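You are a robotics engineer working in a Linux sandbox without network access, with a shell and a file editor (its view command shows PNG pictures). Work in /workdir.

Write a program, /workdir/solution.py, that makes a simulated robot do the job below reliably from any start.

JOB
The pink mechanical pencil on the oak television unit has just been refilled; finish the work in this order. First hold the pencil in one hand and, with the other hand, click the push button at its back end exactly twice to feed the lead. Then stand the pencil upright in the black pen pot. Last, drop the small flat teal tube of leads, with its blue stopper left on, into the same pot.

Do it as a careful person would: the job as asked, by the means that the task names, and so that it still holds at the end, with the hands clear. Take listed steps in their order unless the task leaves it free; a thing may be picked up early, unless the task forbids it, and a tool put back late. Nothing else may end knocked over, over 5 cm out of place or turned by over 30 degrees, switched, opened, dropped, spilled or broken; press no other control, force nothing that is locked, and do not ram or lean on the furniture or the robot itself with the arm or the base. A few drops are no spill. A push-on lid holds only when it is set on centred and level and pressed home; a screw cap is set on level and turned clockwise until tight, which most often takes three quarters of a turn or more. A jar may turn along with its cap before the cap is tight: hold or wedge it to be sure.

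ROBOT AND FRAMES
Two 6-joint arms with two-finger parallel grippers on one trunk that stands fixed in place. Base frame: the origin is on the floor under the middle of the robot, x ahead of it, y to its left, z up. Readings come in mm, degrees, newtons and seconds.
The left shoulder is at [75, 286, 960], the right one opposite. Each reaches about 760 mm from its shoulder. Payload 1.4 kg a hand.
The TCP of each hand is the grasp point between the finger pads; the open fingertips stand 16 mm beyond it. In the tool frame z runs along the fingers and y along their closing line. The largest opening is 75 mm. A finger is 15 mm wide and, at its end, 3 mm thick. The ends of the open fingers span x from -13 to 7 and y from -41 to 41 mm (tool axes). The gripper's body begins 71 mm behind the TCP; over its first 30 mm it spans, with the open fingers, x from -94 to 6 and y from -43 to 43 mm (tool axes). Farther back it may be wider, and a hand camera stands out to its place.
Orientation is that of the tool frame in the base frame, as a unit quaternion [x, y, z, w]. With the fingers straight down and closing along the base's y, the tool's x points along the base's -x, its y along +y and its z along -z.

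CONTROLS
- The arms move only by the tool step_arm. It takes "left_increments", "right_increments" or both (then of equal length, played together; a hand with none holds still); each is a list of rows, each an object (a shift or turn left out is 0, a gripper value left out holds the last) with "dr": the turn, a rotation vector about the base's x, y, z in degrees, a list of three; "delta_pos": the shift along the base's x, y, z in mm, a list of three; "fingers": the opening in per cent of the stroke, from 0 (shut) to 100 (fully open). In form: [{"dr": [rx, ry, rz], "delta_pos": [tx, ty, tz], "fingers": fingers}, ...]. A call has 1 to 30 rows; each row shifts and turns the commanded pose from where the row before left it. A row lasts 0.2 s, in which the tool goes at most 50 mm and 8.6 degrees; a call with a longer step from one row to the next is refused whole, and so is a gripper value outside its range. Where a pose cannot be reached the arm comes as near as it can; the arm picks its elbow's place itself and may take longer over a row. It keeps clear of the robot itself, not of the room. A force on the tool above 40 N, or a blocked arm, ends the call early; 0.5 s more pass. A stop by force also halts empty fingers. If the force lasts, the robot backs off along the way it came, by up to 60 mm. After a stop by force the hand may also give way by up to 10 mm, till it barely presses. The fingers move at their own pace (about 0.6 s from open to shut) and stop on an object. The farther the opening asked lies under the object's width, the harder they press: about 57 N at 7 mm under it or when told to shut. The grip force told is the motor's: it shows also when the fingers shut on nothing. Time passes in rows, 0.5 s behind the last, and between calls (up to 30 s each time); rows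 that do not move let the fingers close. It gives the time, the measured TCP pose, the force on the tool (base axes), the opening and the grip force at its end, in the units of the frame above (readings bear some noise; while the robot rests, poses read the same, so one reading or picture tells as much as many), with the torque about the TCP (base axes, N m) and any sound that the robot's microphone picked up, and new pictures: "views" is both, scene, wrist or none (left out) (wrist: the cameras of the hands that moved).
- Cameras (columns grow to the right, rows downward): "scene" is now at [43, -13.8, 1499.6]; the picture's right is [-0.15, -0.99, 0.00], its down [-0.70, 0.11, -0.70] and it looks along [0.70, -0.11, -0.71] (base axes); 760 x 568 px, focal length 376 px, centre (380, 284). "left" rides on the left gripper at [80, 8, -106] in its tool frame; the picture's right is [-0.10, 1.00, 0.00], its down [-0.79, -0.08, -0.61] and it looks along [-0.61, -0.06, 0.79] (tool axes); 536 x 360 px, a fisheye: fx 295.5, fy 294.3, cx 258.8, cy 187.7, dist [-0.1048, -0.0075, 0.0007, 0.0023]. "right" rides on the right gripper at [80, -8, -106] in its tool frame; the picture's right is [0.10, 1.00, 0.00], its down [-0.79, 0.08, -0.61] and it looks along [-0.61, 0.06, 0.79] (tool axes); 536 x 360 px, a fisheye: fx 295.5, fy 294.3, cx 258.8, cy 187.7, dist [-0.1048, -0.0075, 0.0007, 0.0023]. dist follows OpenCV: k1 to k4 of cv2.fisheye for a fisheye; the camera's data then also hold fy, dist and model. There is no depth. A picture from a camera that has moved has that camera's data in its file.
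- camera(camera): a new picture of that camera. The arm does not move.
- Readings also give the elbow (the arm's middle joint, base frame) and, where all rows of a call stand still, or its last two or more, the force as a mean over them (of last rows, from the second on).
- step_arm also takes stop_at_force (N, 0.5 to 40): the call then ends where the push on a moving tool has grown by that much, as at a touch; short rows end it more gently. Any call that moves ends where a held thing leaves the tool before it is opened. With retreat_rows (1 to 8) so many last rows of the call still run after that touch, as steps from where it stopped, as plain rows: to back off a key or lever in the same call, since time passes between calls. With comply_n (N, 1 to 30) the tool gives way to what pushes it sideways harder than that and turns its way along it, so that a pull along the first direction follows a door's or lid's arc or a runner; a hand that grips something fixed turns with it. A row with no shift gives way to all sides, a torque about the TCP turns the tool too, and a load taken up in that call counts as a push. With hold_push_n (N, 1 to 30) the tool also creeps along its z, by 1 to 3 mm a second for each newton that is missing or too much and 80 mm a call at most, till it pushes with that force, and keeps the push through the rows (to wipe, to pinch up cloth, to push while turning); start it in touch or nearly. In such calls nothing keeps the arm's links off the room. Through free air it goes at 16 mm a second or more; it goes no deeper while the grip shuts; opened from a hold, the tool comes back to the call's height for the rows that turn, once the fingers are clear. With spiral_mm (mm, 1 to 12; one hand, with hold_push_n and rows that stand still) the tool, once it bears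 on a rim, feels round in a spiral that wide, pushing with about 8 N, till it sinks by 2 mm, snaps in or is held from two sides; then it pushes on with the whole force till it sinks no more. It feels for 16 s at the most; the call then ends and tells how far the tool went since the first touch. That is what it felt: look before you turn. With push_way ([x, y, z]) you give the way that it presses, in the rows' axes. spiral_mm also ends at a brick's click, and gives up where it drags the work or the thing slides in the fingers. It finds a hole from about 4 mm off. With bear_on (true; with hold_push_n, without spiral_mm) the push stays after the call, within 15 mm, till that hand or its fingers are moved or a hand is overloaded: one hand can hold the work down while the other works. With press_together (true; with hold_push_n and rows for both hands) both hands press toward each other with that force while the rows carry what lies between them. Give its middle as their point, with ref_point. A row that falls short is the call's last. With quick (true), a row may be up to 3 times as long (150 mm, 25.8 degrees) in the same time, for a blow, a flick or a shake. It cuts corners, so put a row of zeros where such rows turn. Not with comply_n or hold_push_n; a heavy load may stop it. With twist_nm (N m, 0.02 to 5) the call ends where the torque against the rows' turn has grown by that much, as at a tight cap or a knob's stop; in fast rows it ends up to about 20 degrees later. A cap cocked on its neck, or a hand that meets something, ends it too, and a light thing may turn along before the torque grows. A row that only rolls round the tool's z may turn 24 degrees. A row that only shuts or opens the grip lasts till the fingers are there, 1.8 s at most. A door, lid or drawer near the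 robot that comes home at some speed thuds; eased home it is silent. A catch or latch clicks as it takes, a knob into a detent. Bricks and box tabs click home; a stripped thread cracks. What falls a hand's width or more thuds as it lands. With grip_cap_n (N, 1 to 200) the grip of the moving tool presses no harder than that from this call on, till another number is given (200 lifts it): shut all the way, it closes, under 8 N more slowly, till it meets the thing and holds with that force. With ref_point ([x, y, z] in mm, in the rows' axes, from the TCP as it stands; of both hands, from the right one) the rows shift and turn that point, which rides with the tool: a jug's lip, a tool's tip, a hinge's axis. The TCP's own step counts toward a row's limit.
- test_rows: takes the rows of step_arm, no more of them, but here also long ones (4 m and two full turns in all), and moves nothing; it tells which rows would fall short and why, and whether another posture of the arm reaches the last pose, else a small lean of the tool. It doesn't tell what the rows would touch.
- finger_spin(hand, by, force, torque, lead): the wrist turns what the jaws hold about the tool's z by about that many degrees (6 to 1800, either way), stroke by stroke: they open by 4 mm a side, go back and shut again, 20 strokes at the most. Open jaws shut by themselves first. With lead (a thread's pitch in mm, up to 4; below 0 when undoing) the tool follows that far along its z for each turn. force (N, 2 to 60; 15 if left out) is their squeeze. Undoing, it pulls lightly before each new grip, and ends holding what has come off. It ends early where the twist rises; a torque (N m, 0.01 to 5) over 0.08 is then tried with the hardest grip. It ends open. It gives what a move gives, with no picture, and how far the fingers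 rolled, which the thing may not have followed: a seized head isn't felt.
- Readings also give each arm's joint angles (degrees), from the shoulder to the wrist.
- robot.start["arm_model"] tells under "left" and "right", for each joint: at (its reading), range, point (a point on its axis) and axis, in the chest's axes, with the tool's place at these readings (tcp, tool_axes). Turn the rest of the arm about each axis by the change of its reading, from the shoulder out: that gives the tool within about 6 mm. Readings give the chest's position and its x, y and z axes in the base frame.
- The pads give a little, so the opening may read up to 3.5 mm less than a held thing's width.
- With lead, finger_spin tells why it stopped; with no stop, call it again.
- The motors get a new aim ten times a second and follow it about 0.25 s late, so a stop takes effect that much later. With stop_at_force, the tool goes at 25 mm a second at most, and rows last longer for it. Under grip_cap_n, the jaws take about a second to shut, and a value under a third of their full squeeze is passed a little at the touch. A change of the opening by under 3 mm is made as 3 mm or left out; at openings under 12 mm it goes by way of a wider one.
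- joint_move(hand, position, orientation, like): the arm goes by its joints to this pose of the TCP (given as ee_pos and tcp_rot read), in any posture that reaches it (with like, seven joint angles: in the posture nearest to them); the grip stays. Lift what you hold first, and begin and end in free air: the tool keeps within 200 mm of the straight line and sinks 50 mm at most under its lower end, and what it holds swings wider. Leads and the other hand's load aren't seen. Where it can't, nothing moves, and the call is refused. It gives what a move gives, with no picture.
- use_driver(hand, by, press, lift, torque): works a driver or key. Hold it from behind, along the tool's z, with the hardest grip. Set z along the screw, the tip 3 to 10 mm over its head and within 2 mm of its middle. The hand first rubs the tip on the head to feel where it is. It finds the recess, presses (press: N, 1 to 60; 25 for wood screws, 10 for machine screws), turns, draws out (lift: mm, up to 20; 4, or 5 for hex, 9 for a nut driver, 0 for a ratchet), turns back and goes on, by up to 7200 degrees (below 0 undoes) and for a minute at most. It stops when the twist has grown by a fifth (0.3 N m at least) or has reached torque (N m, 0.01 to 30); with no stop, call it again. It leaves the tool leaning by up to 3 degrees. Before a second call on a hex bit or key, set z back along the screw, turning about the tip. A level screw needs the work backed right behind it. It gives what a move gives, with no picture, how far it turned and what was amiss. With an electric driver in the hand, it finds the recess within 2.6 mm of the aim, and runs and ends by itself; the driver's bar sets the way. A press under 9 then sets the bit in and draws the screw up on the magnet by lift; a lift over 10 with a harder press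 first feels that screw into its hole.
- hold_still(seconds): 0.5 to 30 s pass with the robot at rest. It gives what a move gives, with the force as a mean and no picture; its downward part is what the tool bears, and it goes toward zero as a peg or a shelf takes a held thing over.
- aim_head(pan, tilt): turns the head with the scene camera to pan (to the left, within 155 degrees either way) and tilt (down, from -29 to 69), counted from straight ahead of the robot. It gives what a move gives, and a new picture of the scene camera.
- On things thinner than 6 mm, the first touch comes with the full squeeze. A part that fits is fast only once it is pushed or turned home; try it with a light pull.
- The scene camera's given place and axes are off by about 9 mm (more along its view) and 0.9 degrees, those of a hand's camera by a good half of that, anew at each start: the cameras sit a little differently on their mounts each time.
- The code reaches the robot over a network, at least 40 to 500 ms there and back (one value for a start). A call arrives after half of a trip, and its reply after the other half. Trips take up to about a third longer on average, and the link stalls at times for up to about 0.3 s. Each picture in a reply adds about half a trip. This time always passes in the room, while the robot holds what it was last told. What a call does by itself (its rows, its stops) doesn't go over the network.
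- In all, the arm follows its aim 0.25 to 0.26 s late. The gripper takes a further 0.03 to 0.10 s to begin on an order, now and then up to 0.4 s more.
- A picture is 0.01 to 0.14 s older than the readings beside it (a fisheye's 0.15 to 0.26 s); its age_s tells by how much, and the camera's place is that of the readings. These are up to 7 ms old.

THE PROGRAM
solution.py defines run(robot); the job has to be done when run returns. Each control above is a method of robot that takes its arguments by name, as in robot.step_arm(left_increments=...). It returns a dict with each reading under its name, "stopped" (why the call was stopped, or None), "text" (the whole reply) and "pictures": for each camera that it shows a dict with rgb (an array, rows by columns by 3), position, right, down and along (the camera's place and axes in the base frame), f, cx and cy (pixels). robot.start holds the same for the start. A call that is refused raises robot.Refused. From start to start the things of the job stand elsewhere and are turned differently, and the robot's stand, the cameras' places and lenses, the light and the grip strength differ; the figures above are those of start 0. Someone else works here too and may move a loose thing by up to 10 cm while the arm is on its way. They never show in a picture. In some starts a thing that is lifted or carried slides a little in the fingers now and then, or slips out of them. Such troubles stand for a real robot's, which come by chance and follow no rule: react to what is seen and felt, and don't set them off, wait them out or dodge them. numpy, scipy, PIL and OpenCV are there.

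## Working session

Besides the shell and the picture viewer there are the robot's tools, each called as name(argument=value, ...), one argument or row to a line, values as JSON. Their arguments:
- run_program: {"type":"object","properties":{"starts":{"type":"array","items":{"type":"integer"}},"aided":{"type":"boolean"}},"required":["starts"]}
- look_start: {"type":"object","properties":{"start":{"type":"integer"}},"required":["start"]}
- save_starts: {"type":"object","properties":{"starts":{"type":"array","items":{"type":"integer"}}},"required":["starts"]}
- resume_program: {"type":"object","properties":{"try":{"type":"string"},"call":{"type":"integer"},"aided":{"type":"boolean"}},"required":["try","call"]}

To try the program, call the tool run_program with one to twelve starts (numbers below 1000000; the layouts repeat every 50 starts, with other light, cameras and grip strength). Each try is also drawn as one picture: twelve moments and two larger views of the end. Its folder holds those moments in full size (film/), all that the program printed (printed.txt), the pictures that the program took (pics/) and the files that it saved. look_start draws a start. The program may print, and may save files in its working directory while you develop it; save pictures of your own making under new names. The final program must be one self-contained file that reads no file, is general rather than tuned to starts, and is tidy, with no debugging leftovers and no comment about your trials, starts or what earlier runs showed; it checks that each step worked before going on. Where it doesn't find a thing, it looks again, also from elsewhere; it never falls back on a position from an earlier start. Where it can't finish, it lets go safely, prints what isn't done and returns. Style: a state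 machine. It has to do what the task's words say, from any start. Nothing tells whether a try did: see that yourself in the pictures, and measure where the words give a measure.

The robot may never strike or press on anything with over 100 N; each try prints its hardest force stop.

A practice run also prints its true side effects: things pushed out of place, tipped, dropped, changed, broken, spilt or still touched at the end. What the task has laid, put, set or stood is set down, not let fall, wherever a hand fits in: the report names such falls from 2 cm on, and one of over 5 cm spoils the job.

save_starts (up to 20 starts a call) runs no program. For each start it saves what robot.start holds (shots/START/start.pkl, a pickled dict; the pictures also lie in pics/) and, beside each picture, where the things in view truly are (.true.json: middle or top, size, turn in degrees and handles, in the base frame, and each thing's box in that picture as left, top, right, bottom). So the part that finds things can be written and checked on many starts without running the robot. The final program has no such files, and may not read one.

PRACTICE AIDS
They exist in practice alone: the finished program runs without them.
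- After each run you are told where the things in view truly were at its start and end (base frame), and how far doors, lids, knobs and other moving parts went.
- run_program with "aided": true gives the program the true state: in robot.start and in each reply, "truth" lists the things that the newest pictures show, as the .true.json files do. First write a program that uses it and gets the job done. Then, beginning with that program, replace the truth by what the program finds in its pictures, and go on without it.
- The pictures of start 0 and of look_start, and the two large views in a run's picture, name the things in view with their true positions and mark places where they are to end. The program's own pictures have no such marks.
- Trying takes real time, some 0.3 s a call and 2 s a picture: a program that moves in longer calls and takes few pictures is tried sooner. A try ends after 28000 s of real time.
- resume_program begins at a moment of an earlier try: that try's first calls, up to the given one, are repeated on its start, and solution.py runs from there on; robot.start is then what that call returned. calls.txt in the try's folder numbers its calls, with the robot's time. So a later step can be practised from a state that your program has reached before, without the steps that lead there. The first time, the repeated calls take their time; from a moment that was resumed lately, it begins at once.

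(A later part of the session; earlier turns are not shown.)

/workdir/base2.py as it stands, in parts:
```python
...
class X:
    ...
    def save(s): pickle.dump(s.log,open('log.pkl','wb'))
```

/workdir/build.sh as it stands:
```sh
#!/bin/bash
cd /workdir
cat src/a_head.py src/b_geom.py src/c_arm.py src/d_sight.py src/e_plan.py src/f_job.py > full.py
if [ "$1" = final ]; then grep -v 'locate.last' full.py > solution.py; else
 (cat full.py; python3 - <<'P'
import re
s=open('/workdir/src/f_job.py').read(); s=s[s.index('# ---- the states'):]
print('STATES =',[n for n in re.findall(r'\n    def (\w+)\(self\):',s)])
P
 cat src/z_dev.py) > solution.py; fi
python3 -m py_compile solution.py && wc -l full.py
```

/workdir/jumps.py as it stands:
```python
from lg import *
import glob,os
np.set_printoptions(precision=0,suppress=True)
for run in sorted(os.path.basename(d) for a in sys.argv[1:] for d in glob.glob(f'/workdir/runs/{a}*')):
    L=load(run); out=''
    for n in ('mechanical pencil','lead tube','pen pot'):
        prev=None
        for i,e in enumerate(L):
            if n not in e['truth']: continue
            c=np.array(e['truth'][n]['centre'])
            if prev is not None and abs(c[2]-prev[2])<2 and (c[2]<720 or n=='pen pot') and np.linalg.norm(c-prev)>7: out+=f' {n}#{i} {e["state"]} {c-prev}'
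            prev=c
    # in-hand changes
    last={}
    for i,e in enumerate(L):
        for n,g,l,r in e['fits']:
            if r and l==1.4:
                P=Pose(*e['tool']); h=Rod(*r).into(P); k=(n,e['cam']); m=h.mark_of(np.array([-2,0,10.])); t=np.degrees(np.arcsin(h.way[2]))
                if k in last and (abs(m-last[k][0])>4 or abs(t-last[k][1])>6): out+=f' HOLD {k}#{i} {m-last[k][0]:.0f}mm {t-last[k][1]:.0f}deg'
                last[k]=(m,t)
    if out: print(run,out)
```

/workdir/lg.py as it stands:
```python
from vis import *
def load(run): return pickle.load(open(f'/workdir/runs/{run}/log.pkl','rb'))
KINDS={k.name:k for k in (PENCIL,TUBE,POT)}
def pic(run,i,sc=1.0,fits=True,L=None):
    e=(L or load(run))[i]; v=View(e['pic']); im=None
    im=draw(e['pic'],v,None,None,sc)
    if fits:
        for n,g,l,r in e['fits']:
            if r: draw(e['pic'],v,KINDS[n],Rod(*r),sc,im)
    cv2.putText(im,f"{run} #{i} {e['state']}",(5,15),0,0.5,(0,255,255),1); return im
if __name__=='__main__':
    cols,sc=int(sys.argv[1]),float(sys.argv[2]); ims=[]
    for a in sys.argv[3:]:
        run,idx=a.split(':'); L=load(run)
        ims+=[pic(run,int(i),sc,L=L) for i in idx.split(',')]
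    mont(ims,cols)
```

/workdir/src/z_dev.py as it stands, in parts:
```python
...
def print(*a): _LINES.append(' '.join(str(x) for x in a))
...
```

```bash
cd /workdir; cat sm.sh; ./sm.sh 23 23; python3 jumps.py 023 2>&1 | head -60; cat lean.py | head -40
```

```text
#!/bin/bash
# summary of runs: sm.sh first last
cd /workdir/runs
for d in $(ls | awk -F_ -v a=$1 -v b=$2 '$1+0>=a && $1+0<=b'); do f=$d/log.txt; [ -f $f ] || f=$d/printed.txt; echo "--- $d: $(grep -E '^==' $f | awk '{printf "%s ", $2}' | sed 's/choose //g')"; grep -E 'Setback|!!|Not done|END|TRUTH|Error' $f | grep -v 'heard: click$' | cut -c1-220; done
--- 023_start307: survey fetch click hand_over stand_pencil check_pot survey fetch drop_tube check_pot finish 
TRUTH {'mechanical pencil': ([601.0, 302.0, 773.0], 13), 'pen pot': ([596.0, 281.0, 759.0], 0), 'lead tube': ([597.0, 281.0, 733.0], 115), 'lead tube cap': ([568.0, 272.0, 719.0], 115)}
END t 311.3 clicks 2
--- 023_start309: survey fetch click hand_over stand_pencil check_pot survey fetch drop_tube check_pot finish 
TRUTH {'mechanical pencil': ([604.0, 288.0, 773.0], 12), 'pen pot': ([602.0, 265.0, 759.0], 0), 'lead tube': ([619.0, 265.0, 751.0], 152), 'lead tube cap': ([603.0, 259.0, 720.0], 152)}
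END t 215.6 clicks 2
--- 023_start310: survey fetch click hand_over stand_pencil check_pot survey fetch drop_tube check_pot finish 
TRUTH {'mechanical pencil': ([564.0, 278.0, 773.0], 13), 'pen pot': ([564.0, 255.0, 759.0], 0), 'lead tube': ([562.0, 255.0, 732.0], 65), 'lead tube cap': ([591.0, 268.0, 746.0], 65)}
END t 223.4 clicks 2
--- 023_start311: survey fetch click hand_over stand_pencil check_pot survey fetch drop_tube check_pot finish 
TRUTH {'mechanical pencil': ([644.0, 236.0, 774.0], 10), 'pen pot': ([638.0, 212.0, 759.0], 0), 'lead tube': ([640.0, 211.0, 732.0], 113), 'lead tube cap': ([609.0, 214.0, 719.0], 113)}
END t 224.3 clicks 2
--- 023_start312: survey fetch click hand_over stand_pencil check_pot survey fetch drop_tube check_pot finish 
TRUTH {'mechanical pencil': ([605.0, 297.0, 764.0], 35), 'pen pot': ([603.0, 299.0, 759.0], 0), 'lead tube': ([603.0, 308.0, 739.0], 122), 'lead tube cap': ([631.0, 301.0, 721.0], 122)}
END t 236.6 clicks 2
--- 023_start313: survey fetch click hand_over stand_pencil check_pot survey fetch drop_tube check_pot finish 
TRUTH {'mechanical pencil': ([515.0, 297.0, 764.0], 35), 'pen pot': ([519.0, 302.0, 759.0], 0), 'lead tube': ([519.0, 314.0, 750.0], 10), 'lead tube cap': ([514.0, 311.0, 783.0], 10)}
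END t 249.4 clicks 2
--- 023_start314: survey fetch click hand_over stand_pencil check_pot survey fetch put_back survey fetch drop_tube check_pot finish 
TRUTH {'mechanical pencil': ([600.0, 176.0, 764.0], 35), 'pen pot': ([598.0, 170.0, 759.0], 0), 'lead tube': ([597.0, 164.0, 734.0], 62), 'lead tube cap': ([627.0, 165.0, 750.0], 61)}
END t 302.8 clicks 2
--- 023_start315: survey fetch click hand_over stand_pencil check_pot survey fetch drop_tube check_pot finish 
   !! heard: pop
   !! heard: snap
TRUTH {'mechanical pencil': ([661.0, 195.0, 773.0], 15), 'pen pot': ([666.0, 174.0, 759.0], 0), 'lead tube': ([664.0, 172.0, 732.0], 65), 'lead tube cap': ([689.0, 191.0, 746.0], 65)}
END t 231.5 clicks 2
023_start312  pen pot#20 check_pot [-1. 21.  0.]
023_start314  HOLD ('tube of leads', 'left')#31 -2mm 10deg
023_start315  pen pot#6 click [ 92. -21.   0.] HOLD ('tube of leads', 'left')#26 -6mm 5deg HOLD ('tube of leads', 'left')#27 2mm -9deg
from lg import *
import glob,os
for run in sorted(os.path.basename(d) for a in sys.argv[1:] for d in glob.glob(f'/workdir/runs/{a}*')):
    L=load(run); print(run)
    for i,e in enumerate(L):
        if e['state'] in('stand_pencil','check_pot','drop_tube') and 'pink pencil button' in e['truth']:
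            T=e['truth']; p=T['mechanical pencil']; pot=np.array(T['pen pot']['centre']); b=np.array(T['pink pencil button']['handles'][0],float); c=np.array(p['centre'],float); w=unit(c-b)
            tip=b+139*w
            if np.linalg.norm((tip-pot)[:2])<60: print('  ',i,e['state'],'tilt',p.get('tilt'),'btn',b-pot,'tip',np.round(tip-pot+[0,0,49]),'pot',pot[:2],T['pen pot'].get('tilt'))
```

```bash
cd /workdir; sed -n '/== stand_pencil/,/== check_pot/p' runs/023_start312/log.txt | cut -c1-230; sed -n '/== drop_tube/,$p' runs/023_start312/log.txt | cut -c1-230
```

```text
== stand_pencil t=129.7 clicks 2
  swing left at [494.4 282.1 926.2] trail [1.7 0.6 8.5] gap 9.0 q [  2  13 109  20  90   0]
  swing left at [491.5 281.2 899.5] trail [ 0.5  0.8 -2.8] gap 9.0 q [  3  17 108  20  90   0]
    see#17 left pencil [84 84 84 84] end [499.9 277.9 918.3] way [-15   2 -99] err [ -4.7  -0.8 -11.9] tool [-17.7  -2.9 -10.5] [69  1 73]
    see#17 left pen pot [52 52 37 15] end [592.  279.3 793.6] way [  -2    1 -100] err [-13.    1.9 -14.4] tool [-21.8   2.1 144.3] [59  1 81]
  find_entry -> {'mark': 139, 'offset': array([  0.4,  11.4, -94. ]), 'way': array([-0. , -0.2, -1. ]), 'fingers': array([ 1., -0.,  0.])}
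  swing left at [494.3 281.1 926.6] trail [1.7 0.7 8. ] gap 9.0 q [  3  13 108  20  90   0]
  swing left at [586.6 314.6 969.3] trail [ 2.1  0.4 -1.6] gap 9.0 q [-6 26 85 23 78  2]
  swing left at [586.4 314.5 932.2] trail [ 0.3  0.7 -4.2] gap 9.0 q [-6 30 86 22 77  2]
    see#18 left pencil [83 83 83 83] end [590.1 315.1 952.8] way [  0 -18 -98] err [ -3.   -3.7 -13. ] tool [-16.6  -3.  -12.4] [68  0 73]
  slide left at [588.5 314.5 896.3] trail [-0.4 -0.8 -6. ] gap 9.0 q [-6 33 90 15 78  1]
    see#19 left pen pot [28 28 16  5] end [596.6 274.  794. ] way [  -5    2 -100] err [ -9.7  -3.2 -13.9] tool [ 66.1 -21.6  85.6] [70 19 69]
  slide left at [593.2 303.2 829.4] trail [-1.9 -2.4 -7.5] gap 9.0 q [-4 40 95  3 78  2]
  slide left at [593.2 308.3 817.4] trail [-3.2  1.3 -9.1] gap 9.0 q [-5 41 95  2 78  2]
  push left at [595.8 308.2 817. ] trail [ -5.8   1.4 -12.7] gap 9.0 q [-5 42 95  1 78  2]
  set_fingers left at [597.2 308.1 817.7] trail [ -7.2   1.5 -13.4] gap 45.8 q [-5 42 95  1 77  2]
  slide left at [574.4 314.2 861.6] trail [-3.9  0.1  2.9] gap 45.8 q [-6 33 99  6 77  1]
  slide left at [535.2 324.1 913.2] trail [-4.9 -0.1  2.6] gap 45.8 q [ -8  20 104  13  76   0]
== check_pot t=162.9 clicks 2
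== drop_tube t=199.1 clicks 2
  swing left at [490.2 300.6 898.6] trail [0.3 0.7 2.6] gap 10.9 q [  0  16 109  19  90   0]
    see#26 left tube of leads [75 75 75 67] end [454.9 298.5 850.4] way [68  0 73] err [-10.1  -0.6  -7.8] tool [56.6 -2.2 19. ] [-98   0 -20]
    see#26 left pen pot [51 12 12 11] end [591.5 300.3 793.9] way [  -3    1 -100] err [-12.8   1.9 -14.1] tool [-22.5  -0.2 144. ] [60  1 80]
  find_entry -> {'mark': 37.5, 'offset': array([-0., 15.,  8.]), 'way': array([0.5, 0. , 0.8]), 'fingers': array([1., 0., 0.])}
  swing left at [612.3 319.5 911. ] trail [ 4.2 -0.6 -2.5] gap 10.9 q [-2 32 92  6 88 -2]
  swing left at [609.8 317.7 875.2] trail [ 1.8 -1.1 -4.1] gap 10.9 q [-2 36 92  6 88 -2]
    see#27 left tube of leads [77 77 77 77] end [586.8 316.  820.1] way [50 -3 86] err [ -7.3  -4.2 -11.8] tool [55.8 -1.9 21.1] [-97  -3 -23]
  slide left at [605.9 318.1 835. ] trail [-0.4  1.1 -6.4] gap 10.9 q [-2 40 93  2 88  0]
    see#28 left pen pot [43 43 29 23] end [604.  293.8 791.9] way [   2   -1 -100] err [  2.   -5.7 -16.1] tool [ 32.2 -23.4  29.5] [69  1 73]
  slide left at [607.1 313.4 821.9] trail [-1.2 -2.4 -7.1] gap 10.9 q [-2 42 94  0 88  0]
  set_fingers left at [608.  313.8 822.3] trail [-2.1 -2.8 -7.5] gap 21.8 q [-2 42 94 -1 89  0]
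  slide left at [583.8 315.2 864.8] trail [-2.6 -0.6  4.5] gap 21.8 q [-2 32 99  3 89  0]
  slide left at [541.7 316.3 917.1] trail [-3.6 -0.5  1.1] gap 21.8 q [ -2  19 106   9  88   0]
== check_pot t=225.2 clicks 2
  swing left at [489.6 296.  882.5] trail [-2.1 -1.5  1.1] gap 21.8 q [  1  18 111  16  90   0]
    see#29 left pen pot [58 57 40 16] end [591.8 298.6 793.3] way [  -2    0 -100] err [-12.1  -0.4 -14.7] tool [-32.7   3.6 131.7] [59  0 81]
    see#29 left pencil [37 37 27 15] end [549.8 302.5 818.3] way [ 52  -8 -85] err [-14.6  -0.5 -12.1] tool [-12.5   7.1  87.1] [  6  -7 100]
    patch#29 pencil 165
    patch#29 tube of leads 8
  swing left at [541.  322.9 915.7] trail [ 0.1  0.2 -3.5] gap 21.8 q [ -3  48  50  69  83 -27]
    see#30 left pen pot [59 59 18 17] end [590.  303.9 801.8] way [  -5    2 -100] err [-15.5   6.1  -6.2] tool [-23.3   4.  123.3] [30  0 95]
    see#30 left pencil [27 20 13  8] end [548.7 316.8 828.8] way [ 47 -29 -84] err [-19.8  -2.5  -0.5] tool [11.8 -2.  86.7] [-33  -6  94]
    patch#30 pencil 75
    patch#30 tube of leads 56
== finish t=232.2 clicks 2
  swing left at [412.5 504.  866.3] trail [-0.6  1.4  3.1] gap 21.8 q [-30  25 100  35  90   0]
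The job is done.
TRUTH {'mechanical pencil': ([605.0, 297.0, 764.0], 35), 'pen pot': ([603.0, 299.0, 759.0], 0), 'lead tube': ([603.0, 308.0, 739.0], 122), 'lead tube cap': ([631.0, 301.0, 721.0], 122)}
END t 236.6 clicks 2
```

```bash
cd /workdir; grep -n -B14 -A10 'heard: pop' runs/023_start315/log.txt | cut -c1-230; grep -l -E 'heard: .*(pop|snap)' runs/*/log.txt runs/*/printed.txt 2>/dev/null; cat runs/*/log.txt | grep -E 'heard:' | sort | uniq -c
```

```text
94-    see#21 scene pen pot [43 11 11 10] end [660.8 182.8 805.9] way [   2   -1 -100] err [-4.4  8.5 -2.1]
95-    see#21 scene tube of leads [49 24 24 23] end [447.8  29.4 713.2] way [ -1 100   0] err [-2.5  4.9  0.2]
96-== choose t=170.7 clicks 2
97-== fetch t=170.7 clicks 2
98-  find_grasp -> {'mark': 24, 'facing': 1, 'yaw': 0, 'tilt': 0, 'roll': 0}
99-  swing left at [447.5  54.5 821.5] trail [-0.7  0.7 -4.5] gap 27.5 q [ 37  55  59  65  89 -53]
100-    see#22 left tube of leads [82 82 45 42] end [454.5  13.9 704.3] way [  5 100   3] err [  6.5 -10.7  -7.3] tool [-40.1   7.5 117.3] [100   6  -4]
101-  slide left at [457.   38.8 742.1] trail [ 0.7 -0.9  4. ] gap 27.5 q [ 38  66  58  56  90 -55]
102-    see#23 left tube of leads [74 74 37 34] end [453.1  11.2 705.7] way [  5 100   4] err [  4.9 -13.4  -5.7] tool [-27.6  -2.7  36.6] [100   0  -5]
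103-  slide left at [454.9  37.6 729.3] trail [-4.   1.2 -7.1] gap 27.5 q [ 38  67  58  55  90 -55]
104-  push left at [454.9  37.5 729.1] trail [ -4.    1.3 -10.9] gap 27.5 q [ 38  67  58  55  90 -55]
105-  push left at [454.9  37.4 728.9] trail [ -4.    1.5 -14.7] gap 27.5 q [ 38  67  58  55  90 -55]
106-    see#24 left tube of leads [71 71 71 71] end [452.5  11.9 706.3] way [  5 100   8] err [  4.3 -12.8  -3.7] tool [-25.5  -1.2  22.7] [100   0  -8]
107-  push left at [457.1  36.9 728.4] trail [ -6.2   2.  -17.2] gap 19.4 q [ 38  67  58  54  90 -54]
108:   !! heard: pop
109-  set_fingers left at [458.8  36.1 728.4] trail [ -7.9   2.8 -17.2] gap 11.2 q [ 38  68  58  54  91 -54]
110-  slide left at [457.9  36.5 747.2] trail [ 0.8 -3.   4.6] gap 11.2 q [ 38  66  55  58  90 -54]
111-  swing left at [473.3  23.2 795.7] trail [ 1.3 -1.5  4.9] gap 11.2 q [ 38  61  54  59  90 -54]
112-    see#25 left tube of leads [62 62 62 62] end [476.6  -0.1 775.7] way [  2 100   2] err [  5.5 -11.6  -0.6] tool [-22.1   2.5  21.4] [100  -1  -7]
113-== choose t=196.4 clicks 2
114-== drop_tube t=196.4 clicks 2
115-  swing left at [548.4 203.  897.1] trail [1.2 1.9 2.5] gap 11.2 q [11 30 89 25 90  0]
116-    see#26 left tube of leads [48 48 48 48] end [569.4 199.5 895.8] way [-80  16 -58] err [3.  1.8 0.7] tool [-16.7   0.6  13.3] [100   0   1]
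117-    see#26 left pen pot [53 53 53 11] end [682.7 173.9 805.8] way [   2    5 -100] err [17.8  2.4 -2.1] tool [-60.2  -2.7 153.6] [56  6 83]
118-  find_entry -> {'mark': 37.5, 'offset': array([-1.6, -7.8,  8. ]), 'way': array([-0.5,  0.1, -0.8]), 'fingers': array([ 1. , -0.2,  0. ])}
runs/023_start315/log.txt
     54    !! heard: click
      1    !! heard: pop
      1    !! heard: snap
```

```bash
cd /workdir; python3 lean.py 023_start312 023_start313 023_start314 023_start315; sed -n '/== stand_pencil/,/== check_pot/p' runs/023_start313/log.txt | cut -c1-230; sed -n '/== stand_pencil/,/== check_pot/p' runs/023_start314/log.txt | cut -c1-230
```

```text
023_start312
   18 stand_pencil tilt 12 btn [-16.  41. 207.] tip [ -7.  16. 120.] pot [604. 278.] 0
   19 stand_pencil tilt 11 btn [-13.  42. 171.] tip [-6. 17. 83.] pot [604. 278.] 0
   20 check_pot tilt 35 btn [-44.   3.  70.] tip [36. -2.  6.] pot [603. 299.] 0
   26 drop_tube tilt 35 btn [-44.   3.  70.] tip [36. -2.  6.] pot [603. 299.] 0
   27 drop_tube tilt 35 btn [-44.   3.  70.] tip [36. -2.  6.] pot [603. 299.] 0
   28 drop_tube tilt 35 btn [-44.   3.  70.] tip [36. -2.  6.] pot [603. 299.] 0
   29 check_pot tilt 35 btn [-44.   4.  69.] tip [37. -7.  5.] pot [603. 299.] 0
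   30 check_pot tilt 35 btn [-44.   4.  69.] tip [37. -7.  5.] pot [603. 299.] 0
023_start313
   18 stand_pencil tilt 11 btn [-11.  25. 211.] tip [ -6.   0. 123.] pot [513. 303.] 0
   19 stand_pencil tilt 10 btn [ -9.  27. 173.] tip [-5.  2. 85.] pot [513. 303.] 0
   20 check_pot tilt 35 btn [-36.  28.  70.] tip [ 20. -30.   6.] pot [519. 302.] 0
   26 drop_tube tilt 35 btn [-36.  28.  70.] tip [ 20. -30.   6.] pot [519. 302.] 0
   27 drop_tube tilt 35 btn [-36.  28.  70.] tip [ 20. -30.   6.] pot [519. 302.] 0
   28 drop_tube tilt 35 btn [-36.  28.  70.] tip [ 20. -30.   6.] pot [519. 302.] 0
   29 check_pot tilt 35 btn [-36.  28.  70.] tip [ 20. -30.   6.] pot [519. 302.] 0
   30 check_pot tilt 35 btn [-36.  28.  70.] tip [ 20. -30.   6.] pot [519. 302.] 0
023_start314
   19 stand_pencil tilt 10 btn [ -6.  39. 206.] tip [ -2.  14. 118.] pot [595. 171.] 0
   20 stand_pencil tilt 10 btn [ -4.  39. 173.] tip [-0. 14. 85.] pot [595. 171.] 0
   21 check_pot tilt 35 btn [-44.   3.  70.] tip [35.  5.  5.] pot [598. 170.] 0
   32 drop_tube tilt 35 btn [-44.   3.  70.] tip [35.  5.  5.] pot [598. 170.] 0
   33 drop_tube tilt 35 btn [-44.   3.  70.] tip [35.  5.  5.] pot [598. 170.] 0
   34 drop_tube tilt 35 btn [-44.   3.  70.] tip [35.  5.  5.] pot [598. 170.] 0
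   35 check_pot tilt 35 btn [-44.   5.  70.] tip [36.  7.  6.] pot [598. 170.] 0
023_start315
   18 stand_pencil tilt 12 btn [ -2.  32. 212.] tip [ -0.   2. 125.] pot [662. 174.] 0
   19 stand_pencil tilt 13 btn [  0.  32. 170.] tip [-4.  0. 84.] pot [662. 174.] 0
   20 check_pot tilt 14 btn [-2. 41. 91.] tip [-2.  6.  5.] pot [666. 174.] 0
   26 drop_tube tilt 14 btn [-2. 41. 91.] tip [-2.  6.  5.] pot [666. 174.] 0
   27 drop_tube tilt 14 btn [-2. 41. 91.] tip [-2.  6.  5.] pot [666. 174.] 0
   28 drop_tube tilt 14 btn [-2. 41. 91.] tip [-2.  6.  5.] pot [666. 174.] 0
   29 check_pot tilt 15 btn [-4. 42. 90.] tip [-6.  5.  5.] pot [666. 174.] 0
== stand_pencil t=136.1 clicks 2
  swing left at [400.3 290.5 899.2] trail [0.6 2.  5.2] gap 8.9 q [  2  -2 130  18  90   0]
    see#17 left pencil [85 85 85 51] end [405.2 287.3 919.9] way [-12   1 -99] err [ 4.9 -0.2 -0.5] tool [-15.9  -3.  -14.2] [66  0 75]
    see#17 left pen pot [46 46 46 19] end [517.7 297.8 810.8] way [   4    1 -100] err [ 6.6 -5.   2.8] tool [-45.7  10.  139.5] [54  1 84]
  find_entry -> {'mark': 139, 'offset': array([ -5.7,   9.9, -94. ]), 'way': array([ 0.1, -0.2, -1. ]), 'fingers': array([ 1., -0.,  0.])}
  swing left at [402.6 289.6 919.9] trail [1.1 1.2 5. ] gap 8.9 q [  2  -6 130  18  90   0]
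  swing left at [502.5 326.  978.8] trail [3.2 3.1 1.5] gap 8.9 q [ -8   5 111  14  78   1]
  swing left at [503.2 326.1 948.9] trail [-1.4  2.8 -4.2] gap 8.9 q [ -8   9 112  13  78   1]
    see#18 left pencil [84 84 84 50] end [501.  326.2 971.1] way [ 10 -15 -98] err [3.6 0.4 2.3] tool [-14.3  -3.2 -16.8] [65  0 76]
  slide left at [505.3 328.1 911.3] trail [-0.5  2.3  4.7] gap 8.9 q [ -8  13 115   6  78   0]
    see#19 left pen pot [28 27 27  8] end [523.4 304.8 807.9] way [  -1   -2 -100] err [10.2  0.9 -0.1] tool [62.5 -7.2 87.2] [71 13 69]
  slide left at [511.  328.8 840.8] trail [-3.   1.  -5.6] gap 8.9 q [ -8  23 121  -9  78   0]
  slide left at [508.2 333.6 829.7] trail [-4.   2.1 -7.4] gap 8.9 q [ -9  24 122 -11  77   0]
  push left at [510.  334.  829.5] trail [ -5.8   1.7 -11.2] gap 8.9 q [ -9  25 122 -12  77   0]
  set_fingers left at [511.2 333.8 825.8] trail [-7.   1.9 -7.5] gap 45.9 q [ -9  25 122 -13  77   0]
  slide left at [487.3 337.2 869.3] trail [-4.3  0.8  1.4] gap 45.9 q [-10  15 125  -5  76  -1]
  slide left at [445.7 342.8 920.7] trail [-4.9  1.1 -0. ] gap 45.9 q [-13   1 128   7  74  -3]
== check_pot t=170.9 clicks 2
== stand_pencil t=128.5 clicks 2
  swing left at [474.8 199.3 922.2] trail [ 0.8 -0.8  8. ] gap 9.0 q [ 14  11 112  18  90   0]
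  swing left at [471.4 200.2 895.2] trail [-0.4 -1.9 -2.1] gap 9.0 q [ 14  15 111  19  90   0]
    see#18 left pencil [87 87 87 50] end [481.7 198.4 911.1] way [-20   5 -98] err [-4.9  3.7 -6.2] tool [-17.6   0.7  -7.1] [73  0 68]
    see#18 left pen pot [56 56 29 14] end [585.7 178.2 796.5] way [  -2    0 -100] err [-10.4   7.1 -11.5] tool [-38.8   5.1 147.5] [59 -1 81]
  find_entry -> {'mark': 139, 'offset': array([  2.6,  11.1, -94. ]), 'way': array([-0. , -0.2, -1. ]), 'fingers': array([ 1. , -0.2,  0. ])}
  swing left at [475.3 199.1 922.1] trail [ 0.  -1.2  6.4] gap 9.0 q [ 14  12 111  19  90   0]
  swing left at [587.2 209.1 975.7] trail [2.1 1.7 0. ] gap 9.0 q [ 6 25 88 17 78  3]
  swing left at [584.  210.3 937.8] trail [-1.4  1.6 -6.1] gap 9.0 q [ 6 29 89 17 78  2]
    see#19 left pencil [87 87 87 51] end [591.2 212.  954.9] way [ -5 -17 -98] err [-3.4  3.  -8.9] tool [-17.2   0.2  -7.2] [73  0 69]
  slide left at [586.2 210.3 904.9] trail [-1.1  1.9 -8.1] gap 9.0 q [ 6 31 93 10 78  3]
    see#20 left pen pot [26 26 26  2] end [588.1 174.6 798.9] way [  -4    1 -100] err [-9.   3.9 -9.1] tool [ 73.4 -15.1  83. ] [74 17 65]
  slide left at [587.  201.2 837.9] trail [-2.3 -1.2 -7.7] gap 9.0 q [ 7 38 99 -3 79  3]
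  slide left at [589.  207.6 824.3] trail [-2.7  1.1 -6.9] gap 9.0 q [ 6 40 99 -5 78  3]
  push left at [589.9 207.6 823.9] trail [ -3.6   1.1 -10.5] gap 9.0 q [  6  40 100  -6  78   3]
  push left at [591.9 206.9 823.1] trail [ -5.6   1.8 -13.7] gap 9.0 q [  6  40 100  -7  78   3]
  set_fingers left at [591.8 206.8 823. ] trail [ -5.5   1.9 -13.6] gap 46.1 q [ 6 40 99 -7 78  3]
  slide left at [568.7 216.9 863.1] trail [-4.   1.1  3.4] gap 46.1 q [  5  31 104  -2  77   2]
  slide left at [528.3 234.4 913.5] trail [-4.2  0.7  0.4] gap 46.1 q [  3  18 111   4  75   0]
== check_pot t=163.8 clicks 2
```

```bash
cd /workdir; sed -n '/== drop_tube/,$p' runs/023_start315/log.txt | cut -c1-230; python3 - <<'P'
import pickle,numpy as np
L=pickle.load(open('/workdir/runs/023_start315/log.pkl','rb'))
for i,e in enumerate(L):
    if i>=21:
        T=e['truth']; print(i,e['state'],{k:(T[k]['centre'],T[k].get('tilt'),T[k].get('size')) for k in T if 'tube' in k})
print(L[24]['truth']['lead tube']); print(L[-1]['truth'].get('lead tube cap'))
P
cat lg.py | head -50
```

```text
== drop_tube t=196.4 clicks 2
  swing left at [548.4 203.  897.1] trail [1.2 1.9 2.5] gap 11.2 q [11 30 89 25 90  0]
    see#26 left tube of leads [48 48 48 48] end [569.4 199.5 895.8] way [-80  16 -58] err [3.  1.8 0.7] tool [-16.7   0.6  13.3] [100   0   1]
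    see#26 left pen pot [53 53 53 11] end [682.7 173.9 805.8] way [   2    5 -100] err [17.8  2.4 -2.1] tool [-60.2  -2.7 153.6] [56  6 83]
  find_entry -> {'mark': 37.5, 'offset': array([-1.6, -7.8,  8. ]), 'way': array([-0.5,  0.1, -0.8]), 'fingers': array([ 1. , -0.2,  0. ])}
  swing left at [691.9 162.4 891.6] trail [ 2.4 -1.  -5.3] gap 11.2 q [12 51 68  3 91  1]
    see#27 left tube of leads [31 30 30 23] end [720.7 158.2 893.3] way [-64  11 -76] err [ 7.4 -2.6  1.2] tool [-17.1   1.4  23.6] [ 99  -1 -14]
  slide left at [684.1 163.  854.7] trail [ -2.4   2.1 -11.8] gap 11.2 q [ 13  51  85 -22  91   0]
    see#28 left pen pot [28 28 28 28] end [684.  168.4 813.4] way [   5    6 -100] err [20.5 -2.8  5.5] tool [38.3  4.8 15.7] [90  6 44]
  slide left at [673.  160.7 846.6] trail [ 0.3 -0.8  5.3] gap 11.2 q [ 13  50  89 -24  92   0]
   !! heard: snap
  set_fingers left at [672.6 160.8 845.6] trail [ 0.7 -0.9  6.3] gap 22.2 q [ 13  50  89 -25  92   0]
  slide left at [641.5 166.9 879.7] trail [-2.6 -0.3  2.1] gap 22.2 q [ 13  40  99 -24  92   0]
  slide left at [587.4 177.4 912.8] trail [-2.3 -0.1  2.8] gap 22.2 q [ 14  26 113 -24  93   1]
== check_pot t=222.8 clicks 2
  swing left at [573.  190.3 906.4] trail [ 0.3  2.3 -5.8] gap 22.2 q [12 36 79 30 90  0]
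    see#29 left pen pot [62 62 32 20] end [682.1 174.4 806. ] way [   2    3 -100] err [17.2  2.1 -1.9] tool [-31.6   7.  145.5] [57  4 82]
    see#29 left pencil [66 66 66 43] end [685.4 214.8 846.3] way [ -4 -22 -98] err [21.4  3.  -2.8] tool [-50.6  47.3 109.7] [ 56 -22  80]
    patch#29 pencil 359
    patch#29 tube of leads 55
== finish t=226.1 clicks 2
  swing left at [411.2 500.9 867.9] trail [-1.4  1.6  0.8] gap 22.2 q [-30  25 100  35  90   0]
The job is done.
TRUTH {'mechanical pencil': ([661.0, 195.0, 773.0], 15), 'pen pot': ([666.0, 174.0, 759.0], 0), 'lead tube': ([664.0, 172.0, 732.0], 65), 'lead tube cap': ([689.0, 191.0, 746.0], 65)}
END t 231.5 clicks 2
21 survey {'lead tube': ([450.0, 64.0, 713.0], 90, [12.0, 6.0, 71.0]), 'lead tube cap': ([450.0, 30.0, 713.0], 90, [12.0, 6.0, 11.0])}
22 fetch {'lead tube': ([450.0, 64.0, 713.0], 90, [12.0, 6.0, 71.0]), 'lead tube cap': ([450.0, 30.0, 713.0], 90, [12.0, 6.0, 11.0])}
23 fetch {'lead tube': ([450.0, 64.0, 713.0], 90, [12.0, 6.0, 71.0]), 'lead tube cap': ([450.0, 30.0, 713.0], 90, [12.0, 6.0, 11.0])}
24 fetch {'lead tube': ([450.0, 64.0, 713.0], 90, [12.0, 6.0, 71.0]), 'lead tube cap': ([450.0, 30.0, 713.0], 90, [12.0, 6.0, 11.0])}
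25 fetch {'lead tube': ([472.0, 51.0, 777.0], 87, [12.0, 6.0, 71.0]), 'lead tube cap': ([472.0, 17.0, 779.0], 86, [12.0, 6.0, 11.0])}
26 drop_tube {'lead tube': ([535.0, 204.0, 872.0], 57, [12.0, 6.0, 71.0]), 'lead tube cap': ([563.0, 200.0, 891.0], 57, [12.0, 6.0, 11.0])}
27 drop_tube {'lead tube': ([688.0, 165.0, 862.0], 35, [12.0, 6.0, 71.0]), 'lead tube cap': ([707.0, 163.0, 890.0], 35, [12.0, 6.0, 11.0])}
28 drop_tube {'lead tube': ([684.0, 165.0, 825.0], 26, [12.0, 6.0, 71.0]), 'lead tube cap': ([699.0, 163.0, 856.0], 26, [12.0, 6.0, 11.0])}
29 check_pot {'lead tube': ([664.0, 172.0, 732.0], 65, [12.0, 6.0, 71.0]), 'lead tube cap': ([689.0, 191.0, 746.0], 65, [12.0, 6.0, 11.0])}
{'name': 'lead tube', 'centre': [450.0, 64.0, 713.0], 'size': [12.0, 6.0, 71.0], 'yaw': 0.0, 'tilt': 90, 'foot_top_z': [710.0, 716.0]}
{'name': 'lead tube cap', 'centre': [689.0, 191.0, 746.0], 'size': [12.0, 6.0, 11.0], 'yaw': 128.0, 'tilt': 65, 'foot_top_z': [741.0, 751.0]}
from vis import *
def load(run): return pickle.load(open(f'/workdir/runs/{run}/log.pkl','rb'))
KINDS={k.name:k for k in (PENCIL,TUBE,POT)}
def pic(run,i,sc=1.0,fits=True,L=None):
    e=(L or load(run))[i]; v=View(e['pic']); im=None
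    im=draw(e['pic'],v,None,None,sc)
    if fits:
        for n,g,l,r in e['fits']:
            if r: draw(e['pic'],v,KINDS[n],Rod(*r),sc,im)
    cv2.putText(im,f"{run} #{i} {e['state']}",(5,15),0,0.5,(0,255,255),1); return im
if __name__=='__main__':
    cols,sc=int(sys.argv[1]),float(sys.argv[2]); ims=[]
    for a in sys.argv[3:]:
        run,idx=a.split(':'); L=load(run)
        ims+=[pic(run,int(i),sc,L=L) for i in idx.split(',')]
    mont(ims,cols)
```

```bash
cd /workdir; python3 - <<'P'
from lg import *
L=load('023_start315')
ims=[]
for i in (24,25,26,27):
    im=L[i]['pic']['rgb'][150:360,140:400]
    ims.append(cv2.resize(im,None,fx=2.6,fy=2.6,interpolation=cv2.INTER_CUBIC))
im=np.vstack([np.hstack(ims[:2]),np.hstack(ims[2:])])
from PIL import Image
Image.fromarray(im).save('v/a.png')
P
```

```text
(no output)
```

View /workdir/v/a.png

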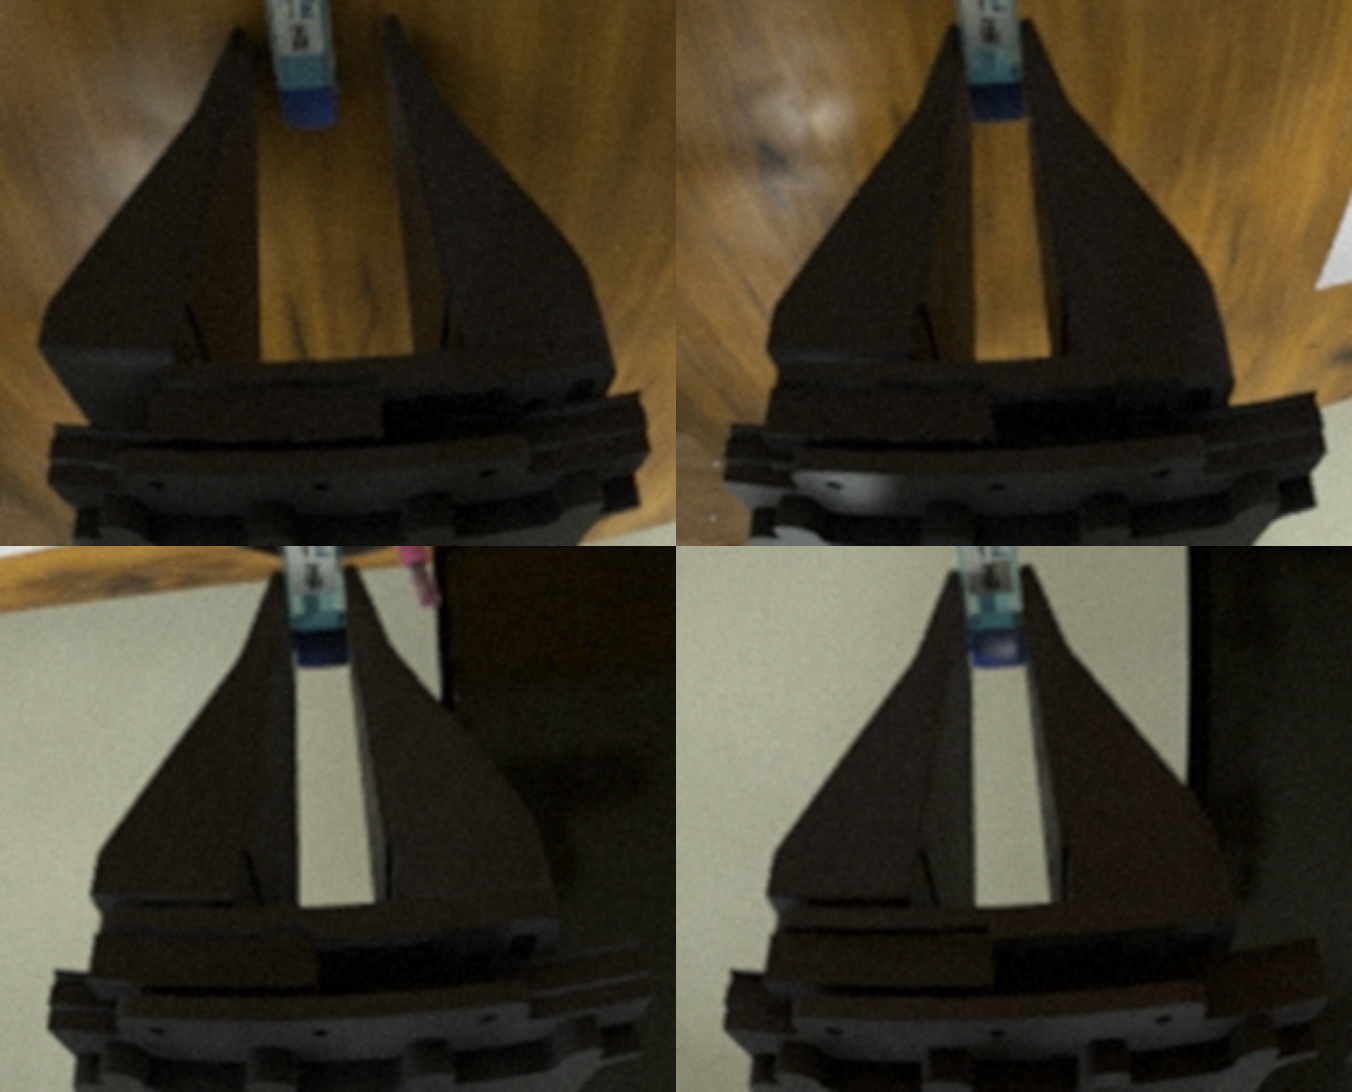

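```bash
cd /workdir; cat x1.py | tail -60; for s in 312 313 314 307 309; do echo $s; grep -n '' runs/023_start$s/calls.txt | sed -n '62,84p' | cut -c1-170; done
```

```text
import numpy as np
from scipy.spatial.transform import Rotation
np.set_printoptions(precision=0,suppress=True)
def run(robot):
    T={}
    def st(tag):
        for c in ('left','scene'):
            o=robot.camera(camera=c)
            for t in o.get('truth',[]): T[t['name']]=t
        pot=np.array(T['pen pot']['centre']); b=np.array(T['pink pencil button']['handles'][0],float); c=np.array(T['mechanical pencil']['centre'],float); w=(c-b)/np.linalg.norm(c-b)
        print(tag,T['mechanical pencil'].get('tilt'),'btn',b-pot,'tip',b+139*w-pot+[0,0,49],'pot',pot,T['pen pot'].get('tilt'))
    st('held')
    z=Rotation.from_quat(robot.start['left_tcp_rot']).as_matrix()[:,2]
    robot.step_arm(left_increments=[{'fingers':61}]+[{'delta_pos':[0,0,0]}]*3); st('open'); robot.hold_still(seconds=2); st('wait')
    for i in range(3):
        robot.step_arm(left_increments=[{'delta_pos':list(-4*z+[0,0,3.])}]*5); st('back')
312
62:62 136.6 s step_arm
63:63 136.8 s camera
64:64 139.9 s step_arm
65:65 142.6 s step_arm
66:66 144.5 s step_arm
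67:67 144.6 s camera
68:68 147.8 s step_arm
69:69 147.9 s camera
70:70 152.4 s step_arm
71:71 154.5 s step_arm
72:72 155.8 s step_arm
73:73 157.4 s step_arm
74:74 160.3 s step_arm
75:75 162.9 s step_arm
76:76 165.0 s step_arm
77:77 165.2 s camera
78:78 169.4 s step_arm
79:79 170.6 s aim_head
80:80 170.8 s camera
81:81 176.9 s step_arm
82:82 179.0 s step_arm
83:83 179.2 s camera
84:84 182.6 s step_arm
313
62:62 141.2 s step_arm
63:63 141.5 s camera
64:64 144.7 s step_arm
65:65 147.7 s step_arm
66:66 149.7 s step_arm
67:67 149.9 s camera
68:68 153.2 s step_arm
69:69 155.0 s step_arm
70:70 155.2 s camera
71:71 159.9 s step_arm
72:72 162.1 s step_arm
73:73 163.4 s step_arm
74:74 165.2 s step_arm
75:75 168.2 s step_arm
76:76 170.9 s step_arm
77:77 173.1 s step_arm
78:78 173.3 s camera
79:79 177.7 s step_arm
80:80 178.9 s aim_head
81:81 179.3 s camera
82:82 182.5 s step_arm
83:83 188.9 s step_arm
84:84 191.0 s step_arm
314
62:62 135.5 s step_arm
63:63 135.6 s camera
64:64 138.8 s step_arm
65:65 141.7 s step_arm
66:66 143.6 s step_arm
67:67 143.7 s camera
68:68 147.0 s step_arm
69:69 147.1 s camera
70:70 151.7 s step_arm
71:71 153.8 s step_arm
72:72 155.1 s step_arm
73:73 156.4 s step_arm
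74:74 158.2 s step_arm
75:75 161.1 s step_arm
76:76 163.8 s step_arm
77:77 165.9 s step_arm
78:78 166.1 s camera
79:79 171.1 s step_arm
80:80 172.2 s aim_head
81:81 172.5 s camera
82:82 180.4 s step_arm
83:83 182.5 s step_arm
84:84 182.7 s camera
307
62:62 143.2 s camera
63:63 148.4 s step_arm
64:64 153.0 s step_arm
65:65 153.4 s camera
66:66 161.3 s step_arm
67:67 162.7 s step_arm
68:68 163.2 s camera
69:69 166.9 s step_arm
70:70 168.9 s step_arm
71:71 170.8 s step_arm
72:72 171.3 s camera
73:73 175.0 s step_arm
74:74 177.1 s step_arm
75:75 179.1 s step_arm
76:76 179.5 s camera
77:77 182.4 s step_arm
78:78 184.3 s step_arm
79:79 187.1 s step_arm
80:80 187.5 s camera
81:81 193.4 s step_arm
82:82 198.8 s step_arm
83:83 201.0 s step_arm
84:84 201.5 s camera
309
62:62 131.4 s step_arm
63:63 131.4 s camera
64:64 134.7 s step_arm
65:65 134.8 s camera
66:66 139.2 s step_arm
67:67 141.2 s step_arm
68:68 142.3 s step_arm
69:69 144.7 s step_arm
70:70 147.5 s step_arm
71:71 150.1 s step_arm
72:72 152.1 s step_arm
73:73 152.1 s camera
74:74 156.5 s step_arm
75:75 157.6 s aim_head
76:76 157.7 s camera
77:77 160.4 s step_arm
78:78 165.2 s step_arm
79:79 167.0 s step_arm
80:80 167.0 s camera
81:81 170.5 s step_arm
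82:82 170.6 s camera
83:83 172.7 s step_arm
84:84 173.9 s step_arm
```

```bash
cd /workdir; cp x1.py solution.py
```

```text
(no output)
```

resume_program(
  try="023_start312",
  call=72,
  aided=true,
)

```text
start 312: the program ran to its end; ended at 168 s after 17 calls; force stops 0; side effects: none; picture: runs/024_start312/film.png
truly, at the start (base frame, mm): mechanical pencil middle [500.0, -61.0, 716.0], turned 0.0 degrees; pen pot middle [604.0, 278.0, 759.0], turned -4.0 degrees; lead tube middle [500.0, 114.0, 713.0], turned 0.0 degrees
truly, at the end (base frame, mm): mechanical pencil middle [592.0, 317.0, 772.0], turned 173.0 degrees; pink pencil button middle [579.0, 328.0, 838.0], slid to -0.0 (shut 0.0, open 3.0); pen pot middle [602.0, 299.0, 759.0], turned -6.0 degrees; lead tube middle [500.0, 114.0, 713.0], turned 0.0 degrees; pencil cap middle [578.0, 329.0, 842.0], turned 173.0 degrees; fine pencil lead middle [502.0, 116.0, 712.0], turned 0.0 degrees; fine pencil lead middle [498.0, 116.0, 712.0], turned 0.0 degrees; fine pencil lead middle [500.0, 115.0, 712.0], turned 0.0 degrees; fine pencil lead middle [501.0, 114.0, 712.0], turned 0.0 degrees; fine pencil lead middle [499.0, 113.0, 712.0], turned 0.0 degrees; fine pencil lead middle [500.0, 112.0, 712.0], turned 0.0 degrees; lead tube cap middle [500.0, 80.0, 713.0], turned 0.0 degrees; paper sheet middle [780.0, -5.0, 710.0], its own corners [[671.0, 141.0, 710.0], [678.0, -156.0, 710.0], [888.0, -150.0, 710.0], [881.0, 147.0, 710.0]], 100% lying open; book middle [442.0, 170.0, 487.0], turned -90.0 degrees
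truly, parts that move: top grey drawer slides from 0 (shut) to 400 (open) mm: 0 at the start, 0 to 0 on the way, 0 at the end; wood door turns from 0 (shut) to 100 (open) degrees: 0 at the start, 0 to 0 on the way, 0 at the end; pink pencil button slides from 0 (shut) to 3 (open) mm: -0 at the start, -0 to -0 on the way, -0 at the end
held 11 btn [-7. 35. 92.] tip [2. 9. 5.] pot [605. 278. 759.] 0
open 14 btn [-18.  35.  91.] tip [3. 9. 5.] pot [603. 296. 759.] 0
wait 14 btn [-18.  36.  91.] tip [ 3. 10.  5.] pot [603. 296. 759.] 0
back 15 btn [-24.  32.  90.] tip [2. 9. 4.] pot [602. 299. 759.] 0
back 15 btn [-25.  31.  90.] tip [1. 8. 4.] pot [602. 299. 759.] 0
back 15 btn [-25.  31.  90.] tip [1. 8. 4.] pot [602. 299. 759.] 0
```

resume_program(
  try="023_start313",
  call=73,
  aided=true,
)

```text
start 313: the program ran to its end; ended at 178 s after 17 calls; force stops 0; side effects: none; picture: runs/025_start313/film.png
truly, at the start (base frame, mm): mechanical pencil middle [450.0, -61.0, 716.0], turned 0.0 degrees; pen pot middle [513.0, 303.0, 759.0], turned 22.0 degrees; lead tube middle [450.0, 114.0, 713.0], turned 0.0 degrees; lead tube cap middle [450.0, 80.0, 713.0], turned 0.0 degrees
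truly, at the end (base frame, mm): mechanical pencil middle [513.0, 296.0, 764.0], turned -122.0 degrees; pink pencil button middle [483.0, 321.0, 820.0], slid to -0.0 (shut 0.0, open 3.0); pen pot middle [516.0, 302.0, 759.0], turned 24.0 degrees; lead tube middle [450.0, 114.0, 713.0], turned 0.0 degrees; pencil cap middle [481.0, 323.0, 823.0], turned -122.0 degrees; fine pencil lead middle [452.0, 116.0, 712.0], turned 0.0 degrees; fine pencil lead middle [448.0, 116.0, 712.0], turned 0.0 degrees; fine pencil lead middle [449.0, 113.0, 712.0], turned 0.0 degrees; lead tube cap middle [450.0, 80.0, 713.0], turned 0.0 degrees
truly, parts that move: top grey drawer slides from 0 (shut) to 400 (open) mm: 0 at the start, 0 to 0 on the way, 0 at the end; wood door turns from 0 (shut) to 100 (open) degrees: 0 at the start, 0 to 0 on the way, 0 at the end; pink pencil button slides from 0 (shut) to 3 (open) mm: -0 at the start, -0 to -0 on the way, -0 at the end
held 11 btn [-6. 33. 93.] tip [-3.  7.  6.] pot [516. 303. 759.] 0
open 35 btn [-38.  23.  70.] tip [ 23. -28.   5.] pot [516. 302. 759.] 0
wait 35 btn [-38.  23.  70.] tip [ 23. -28.   5.] pot [516. 302. 759.] 0
back 35 btn [-38.  23.  70.] tip [ 23. -28.   5.] pot [516. 302. 759.] 0
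back 35 btn [-38.  23.  70.] tip [ 23. -28.   5.] pot [516. 302. 759.] 0
back 35 btn [-38.  23.  70.] tip [ 23. -28.   5.] pot [516. 302. 759.] 0
```

resume_program(
  try="023_start314",
  call=73,
  aided=true,
)

```text
start 314: the program ran to its end; ended at 169 s after 17 calls; force stops 0; side effects: none; picture: runs/026_start314/film.png
truly, at the start (base frame, mm): mechanical pencil middle [500.0, -111.0, 716.0], turned 0.0 degrees; pen pot middle [595.0, 171.0, 759.0], turned -76.0 degrees; lead tube middle [500.0, 64.0, 713.0], turned 0.0 degrees
truly, at the end (base frame, mm): mechanical pencil middle [599.0, 175.0, 764.0], turned 62.0 degrees; pink pencil button middle [560.0, 176.0, 820.0], slid to -0.0 (shut 0.0, open 3.0); pen pot middle [598.0, 170.0, 759.0], turned -77.0 degrees; lead tube middle [500.0, 64.0, 713.0], turned 0.0 degrees; pencil cap middle [558.0, 176.0, 823.0], turned 62.0 degrees; fine pencil lead middle [502.0, 66.0, 712.0], turned 0.0 degrees; fine pencil lead middle [498.0, 66.0, 712.0], turned 0.0 degrees; fine pencil lead middle [500.0, 65.0, 712.0], turned 0.0 degrees; fine pencil lead middle [501.0, 64.0, 712.0], turned 0.0 degrees; fine pencil lead middle [499.0, 63.0, 712.0], turned 0.0 degrees; fine pencil lead middle [500.0, 62.0, 712.0], turned 0.0 degrees; lead tube cap middle [500.0, 30.0, 713.0], turned 0.0 degrees; paper sheet middle [779.0, -55.0, 710.0], its own corners [[671.0, 91.0, 710.0], [678.0, -206.0, 710.0], [888.0, -200.0, 710.0], [881.0, 97.0, 710.0]], 100% lying open; book middle [442.0, 120.0, 487.0], turned -90.0 degrees; book middle [442.0, 84.0, 487.0], turned -90.0 degrees
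truly, parts that move: top grey drawer slides from 0 (shut) to 400 (open) mm: 0 at the start, 0 to 0 on the way, 0 at the end; wood door turns from 0 (shut) to 100 (open) degrees: 0 at the start, 0 to 0 on the way, 0 at the end; pink pencil button slides from 0 (shut) to 3 (open) mm: -0 at the start, -0 to -0 on the way, -0 at the end
held 11 btn [-2. 37. 92.] tip [ 5. 12.  4.] pot [598. 170. 759.] 0
open 35 btn [-44.   6.  70.] tip [35.  4.  5.] pot [598. 170. 759.] 0
wait 35 btn [-44.   6.  70.] tip [35.  4.  5.] pot [598. 170. 759.] 0
back 35 btn [-44.   6.  70.] tip [35.  4.  5.] pot [598. 170. 759.] 0
back 35 btn [-44.   6.  70.] tip [35.  4.  5.] pot [598. 170. 759.] 0
back 35 btn [-44.   6.  70.] tip [35.  4.  5.] pot [598. 170. 759.] 0
```

```bash
cd /workdir; ./build.sh; python3 lean.py 01 023 2>/dev/null | awk '/^0/{if(name)print name,"|",a,"|",b,"|",c; name=$1;a="";b="";c=""} /stand_pencil/{a=$0} /check_pot/{if(b=="")b=$0; c=$0} END{print name,"|",a,"|",b,"|",c}' | sed -E 's/ +[0-9]+ (stand_pencil|check_pot)//g; s/pot \[[^]]*\] [0-9]+//g; s/ +/ /g; s/\.//g'
```

```text
1246 full.py
 | | | 
```

```bash
cd /workdir; ls runs | tr '\n' ' '; python3 lean.py 013 014 015 016 017 023 2>&1 | awk '/^0/{if(name)print name,"|",a,"|",b,"|",c; name=$1;a="";b="";c=""} /stand_pencil/{a=$0} /check_pot/{if(b=="")b=$0; c=$0} END{print name,"|",a,"|",b,"|",c}' | sed -E 's/ +[0-9]+ (stand_pencil|check_pot)//g; s/pot \[[^]]*\] [0-9]+//g; s/ +/ /g; s/\.//g'
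```

```text
002_start1 005_start0 006_start0 007_start0 008_start0 008_start1 008_start2 008_start3 009_start0 010_start0 011_start0 012_start1 012_start2 012_start4 012_start5 012_start6 012_start8 013_start17 013_start19 013_start20 013_start24 013_start31 013_start8 014_start24 015_start20 016_start17 016_start20 016_start24 016_start31 016_start40 016_start41 016_start44 016_start6 017_start104 017_start119 017_start133 017_start137 017_start40 017_start6 018_start40 023_start307 023_start309 023_start310 023_start311 023_start312 023_start313 023_start314 023_start315 024_start312 025_start313 026_start314 013_start17 | tilt 8 btn [ 17 14 175] tip [-4 5 87] | tilt 10 btn [30 24 93] tip [ 9 12 5] | tilt 10 btn [30 24 93] tip [ 9 12 5] 
013_start19 | tilt 9 btn [-19 10 179] tip [-5 -4 90] | tilt 10 btn [-27 26 93] tip [-11 10 5] | tilt 11 btn [-28 25 93] tip [-11 9 5] 
013_start20 | tilt 11 btn [-17 20 179] tip [-8 -3 91] | tilt 35 btn [-11 43 70] tip [ 5 -34 5] | tilt 35 btn [-11 44 70] tip [ 12 -33 5] 
013_start24 | tilt 5 btn [ 11 -10 163] tip [ 0 -1 74] | tilt 34 btn [-17 -38 72] tip [20 27 4] | tilt 33 btn [-17 -39 72] tip [21 26 4] 
013_start31 | tilt 11 btn [ 20 8 175] tip [-6 -4 88] | tilt 11 btn [36 17 93] tip [10 7 6] | tilt 35 btn [41 17 70] tip [-36 -6 5] 
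013_start8 | tilt 11 btn [ 0 28 172] tip [-3 2 85] | tilt 11 btn [ 7 38 92] tip [ 5 11 5] | tilt 11 btn [ 7 38 92] tip [ 5 11 5] 
```

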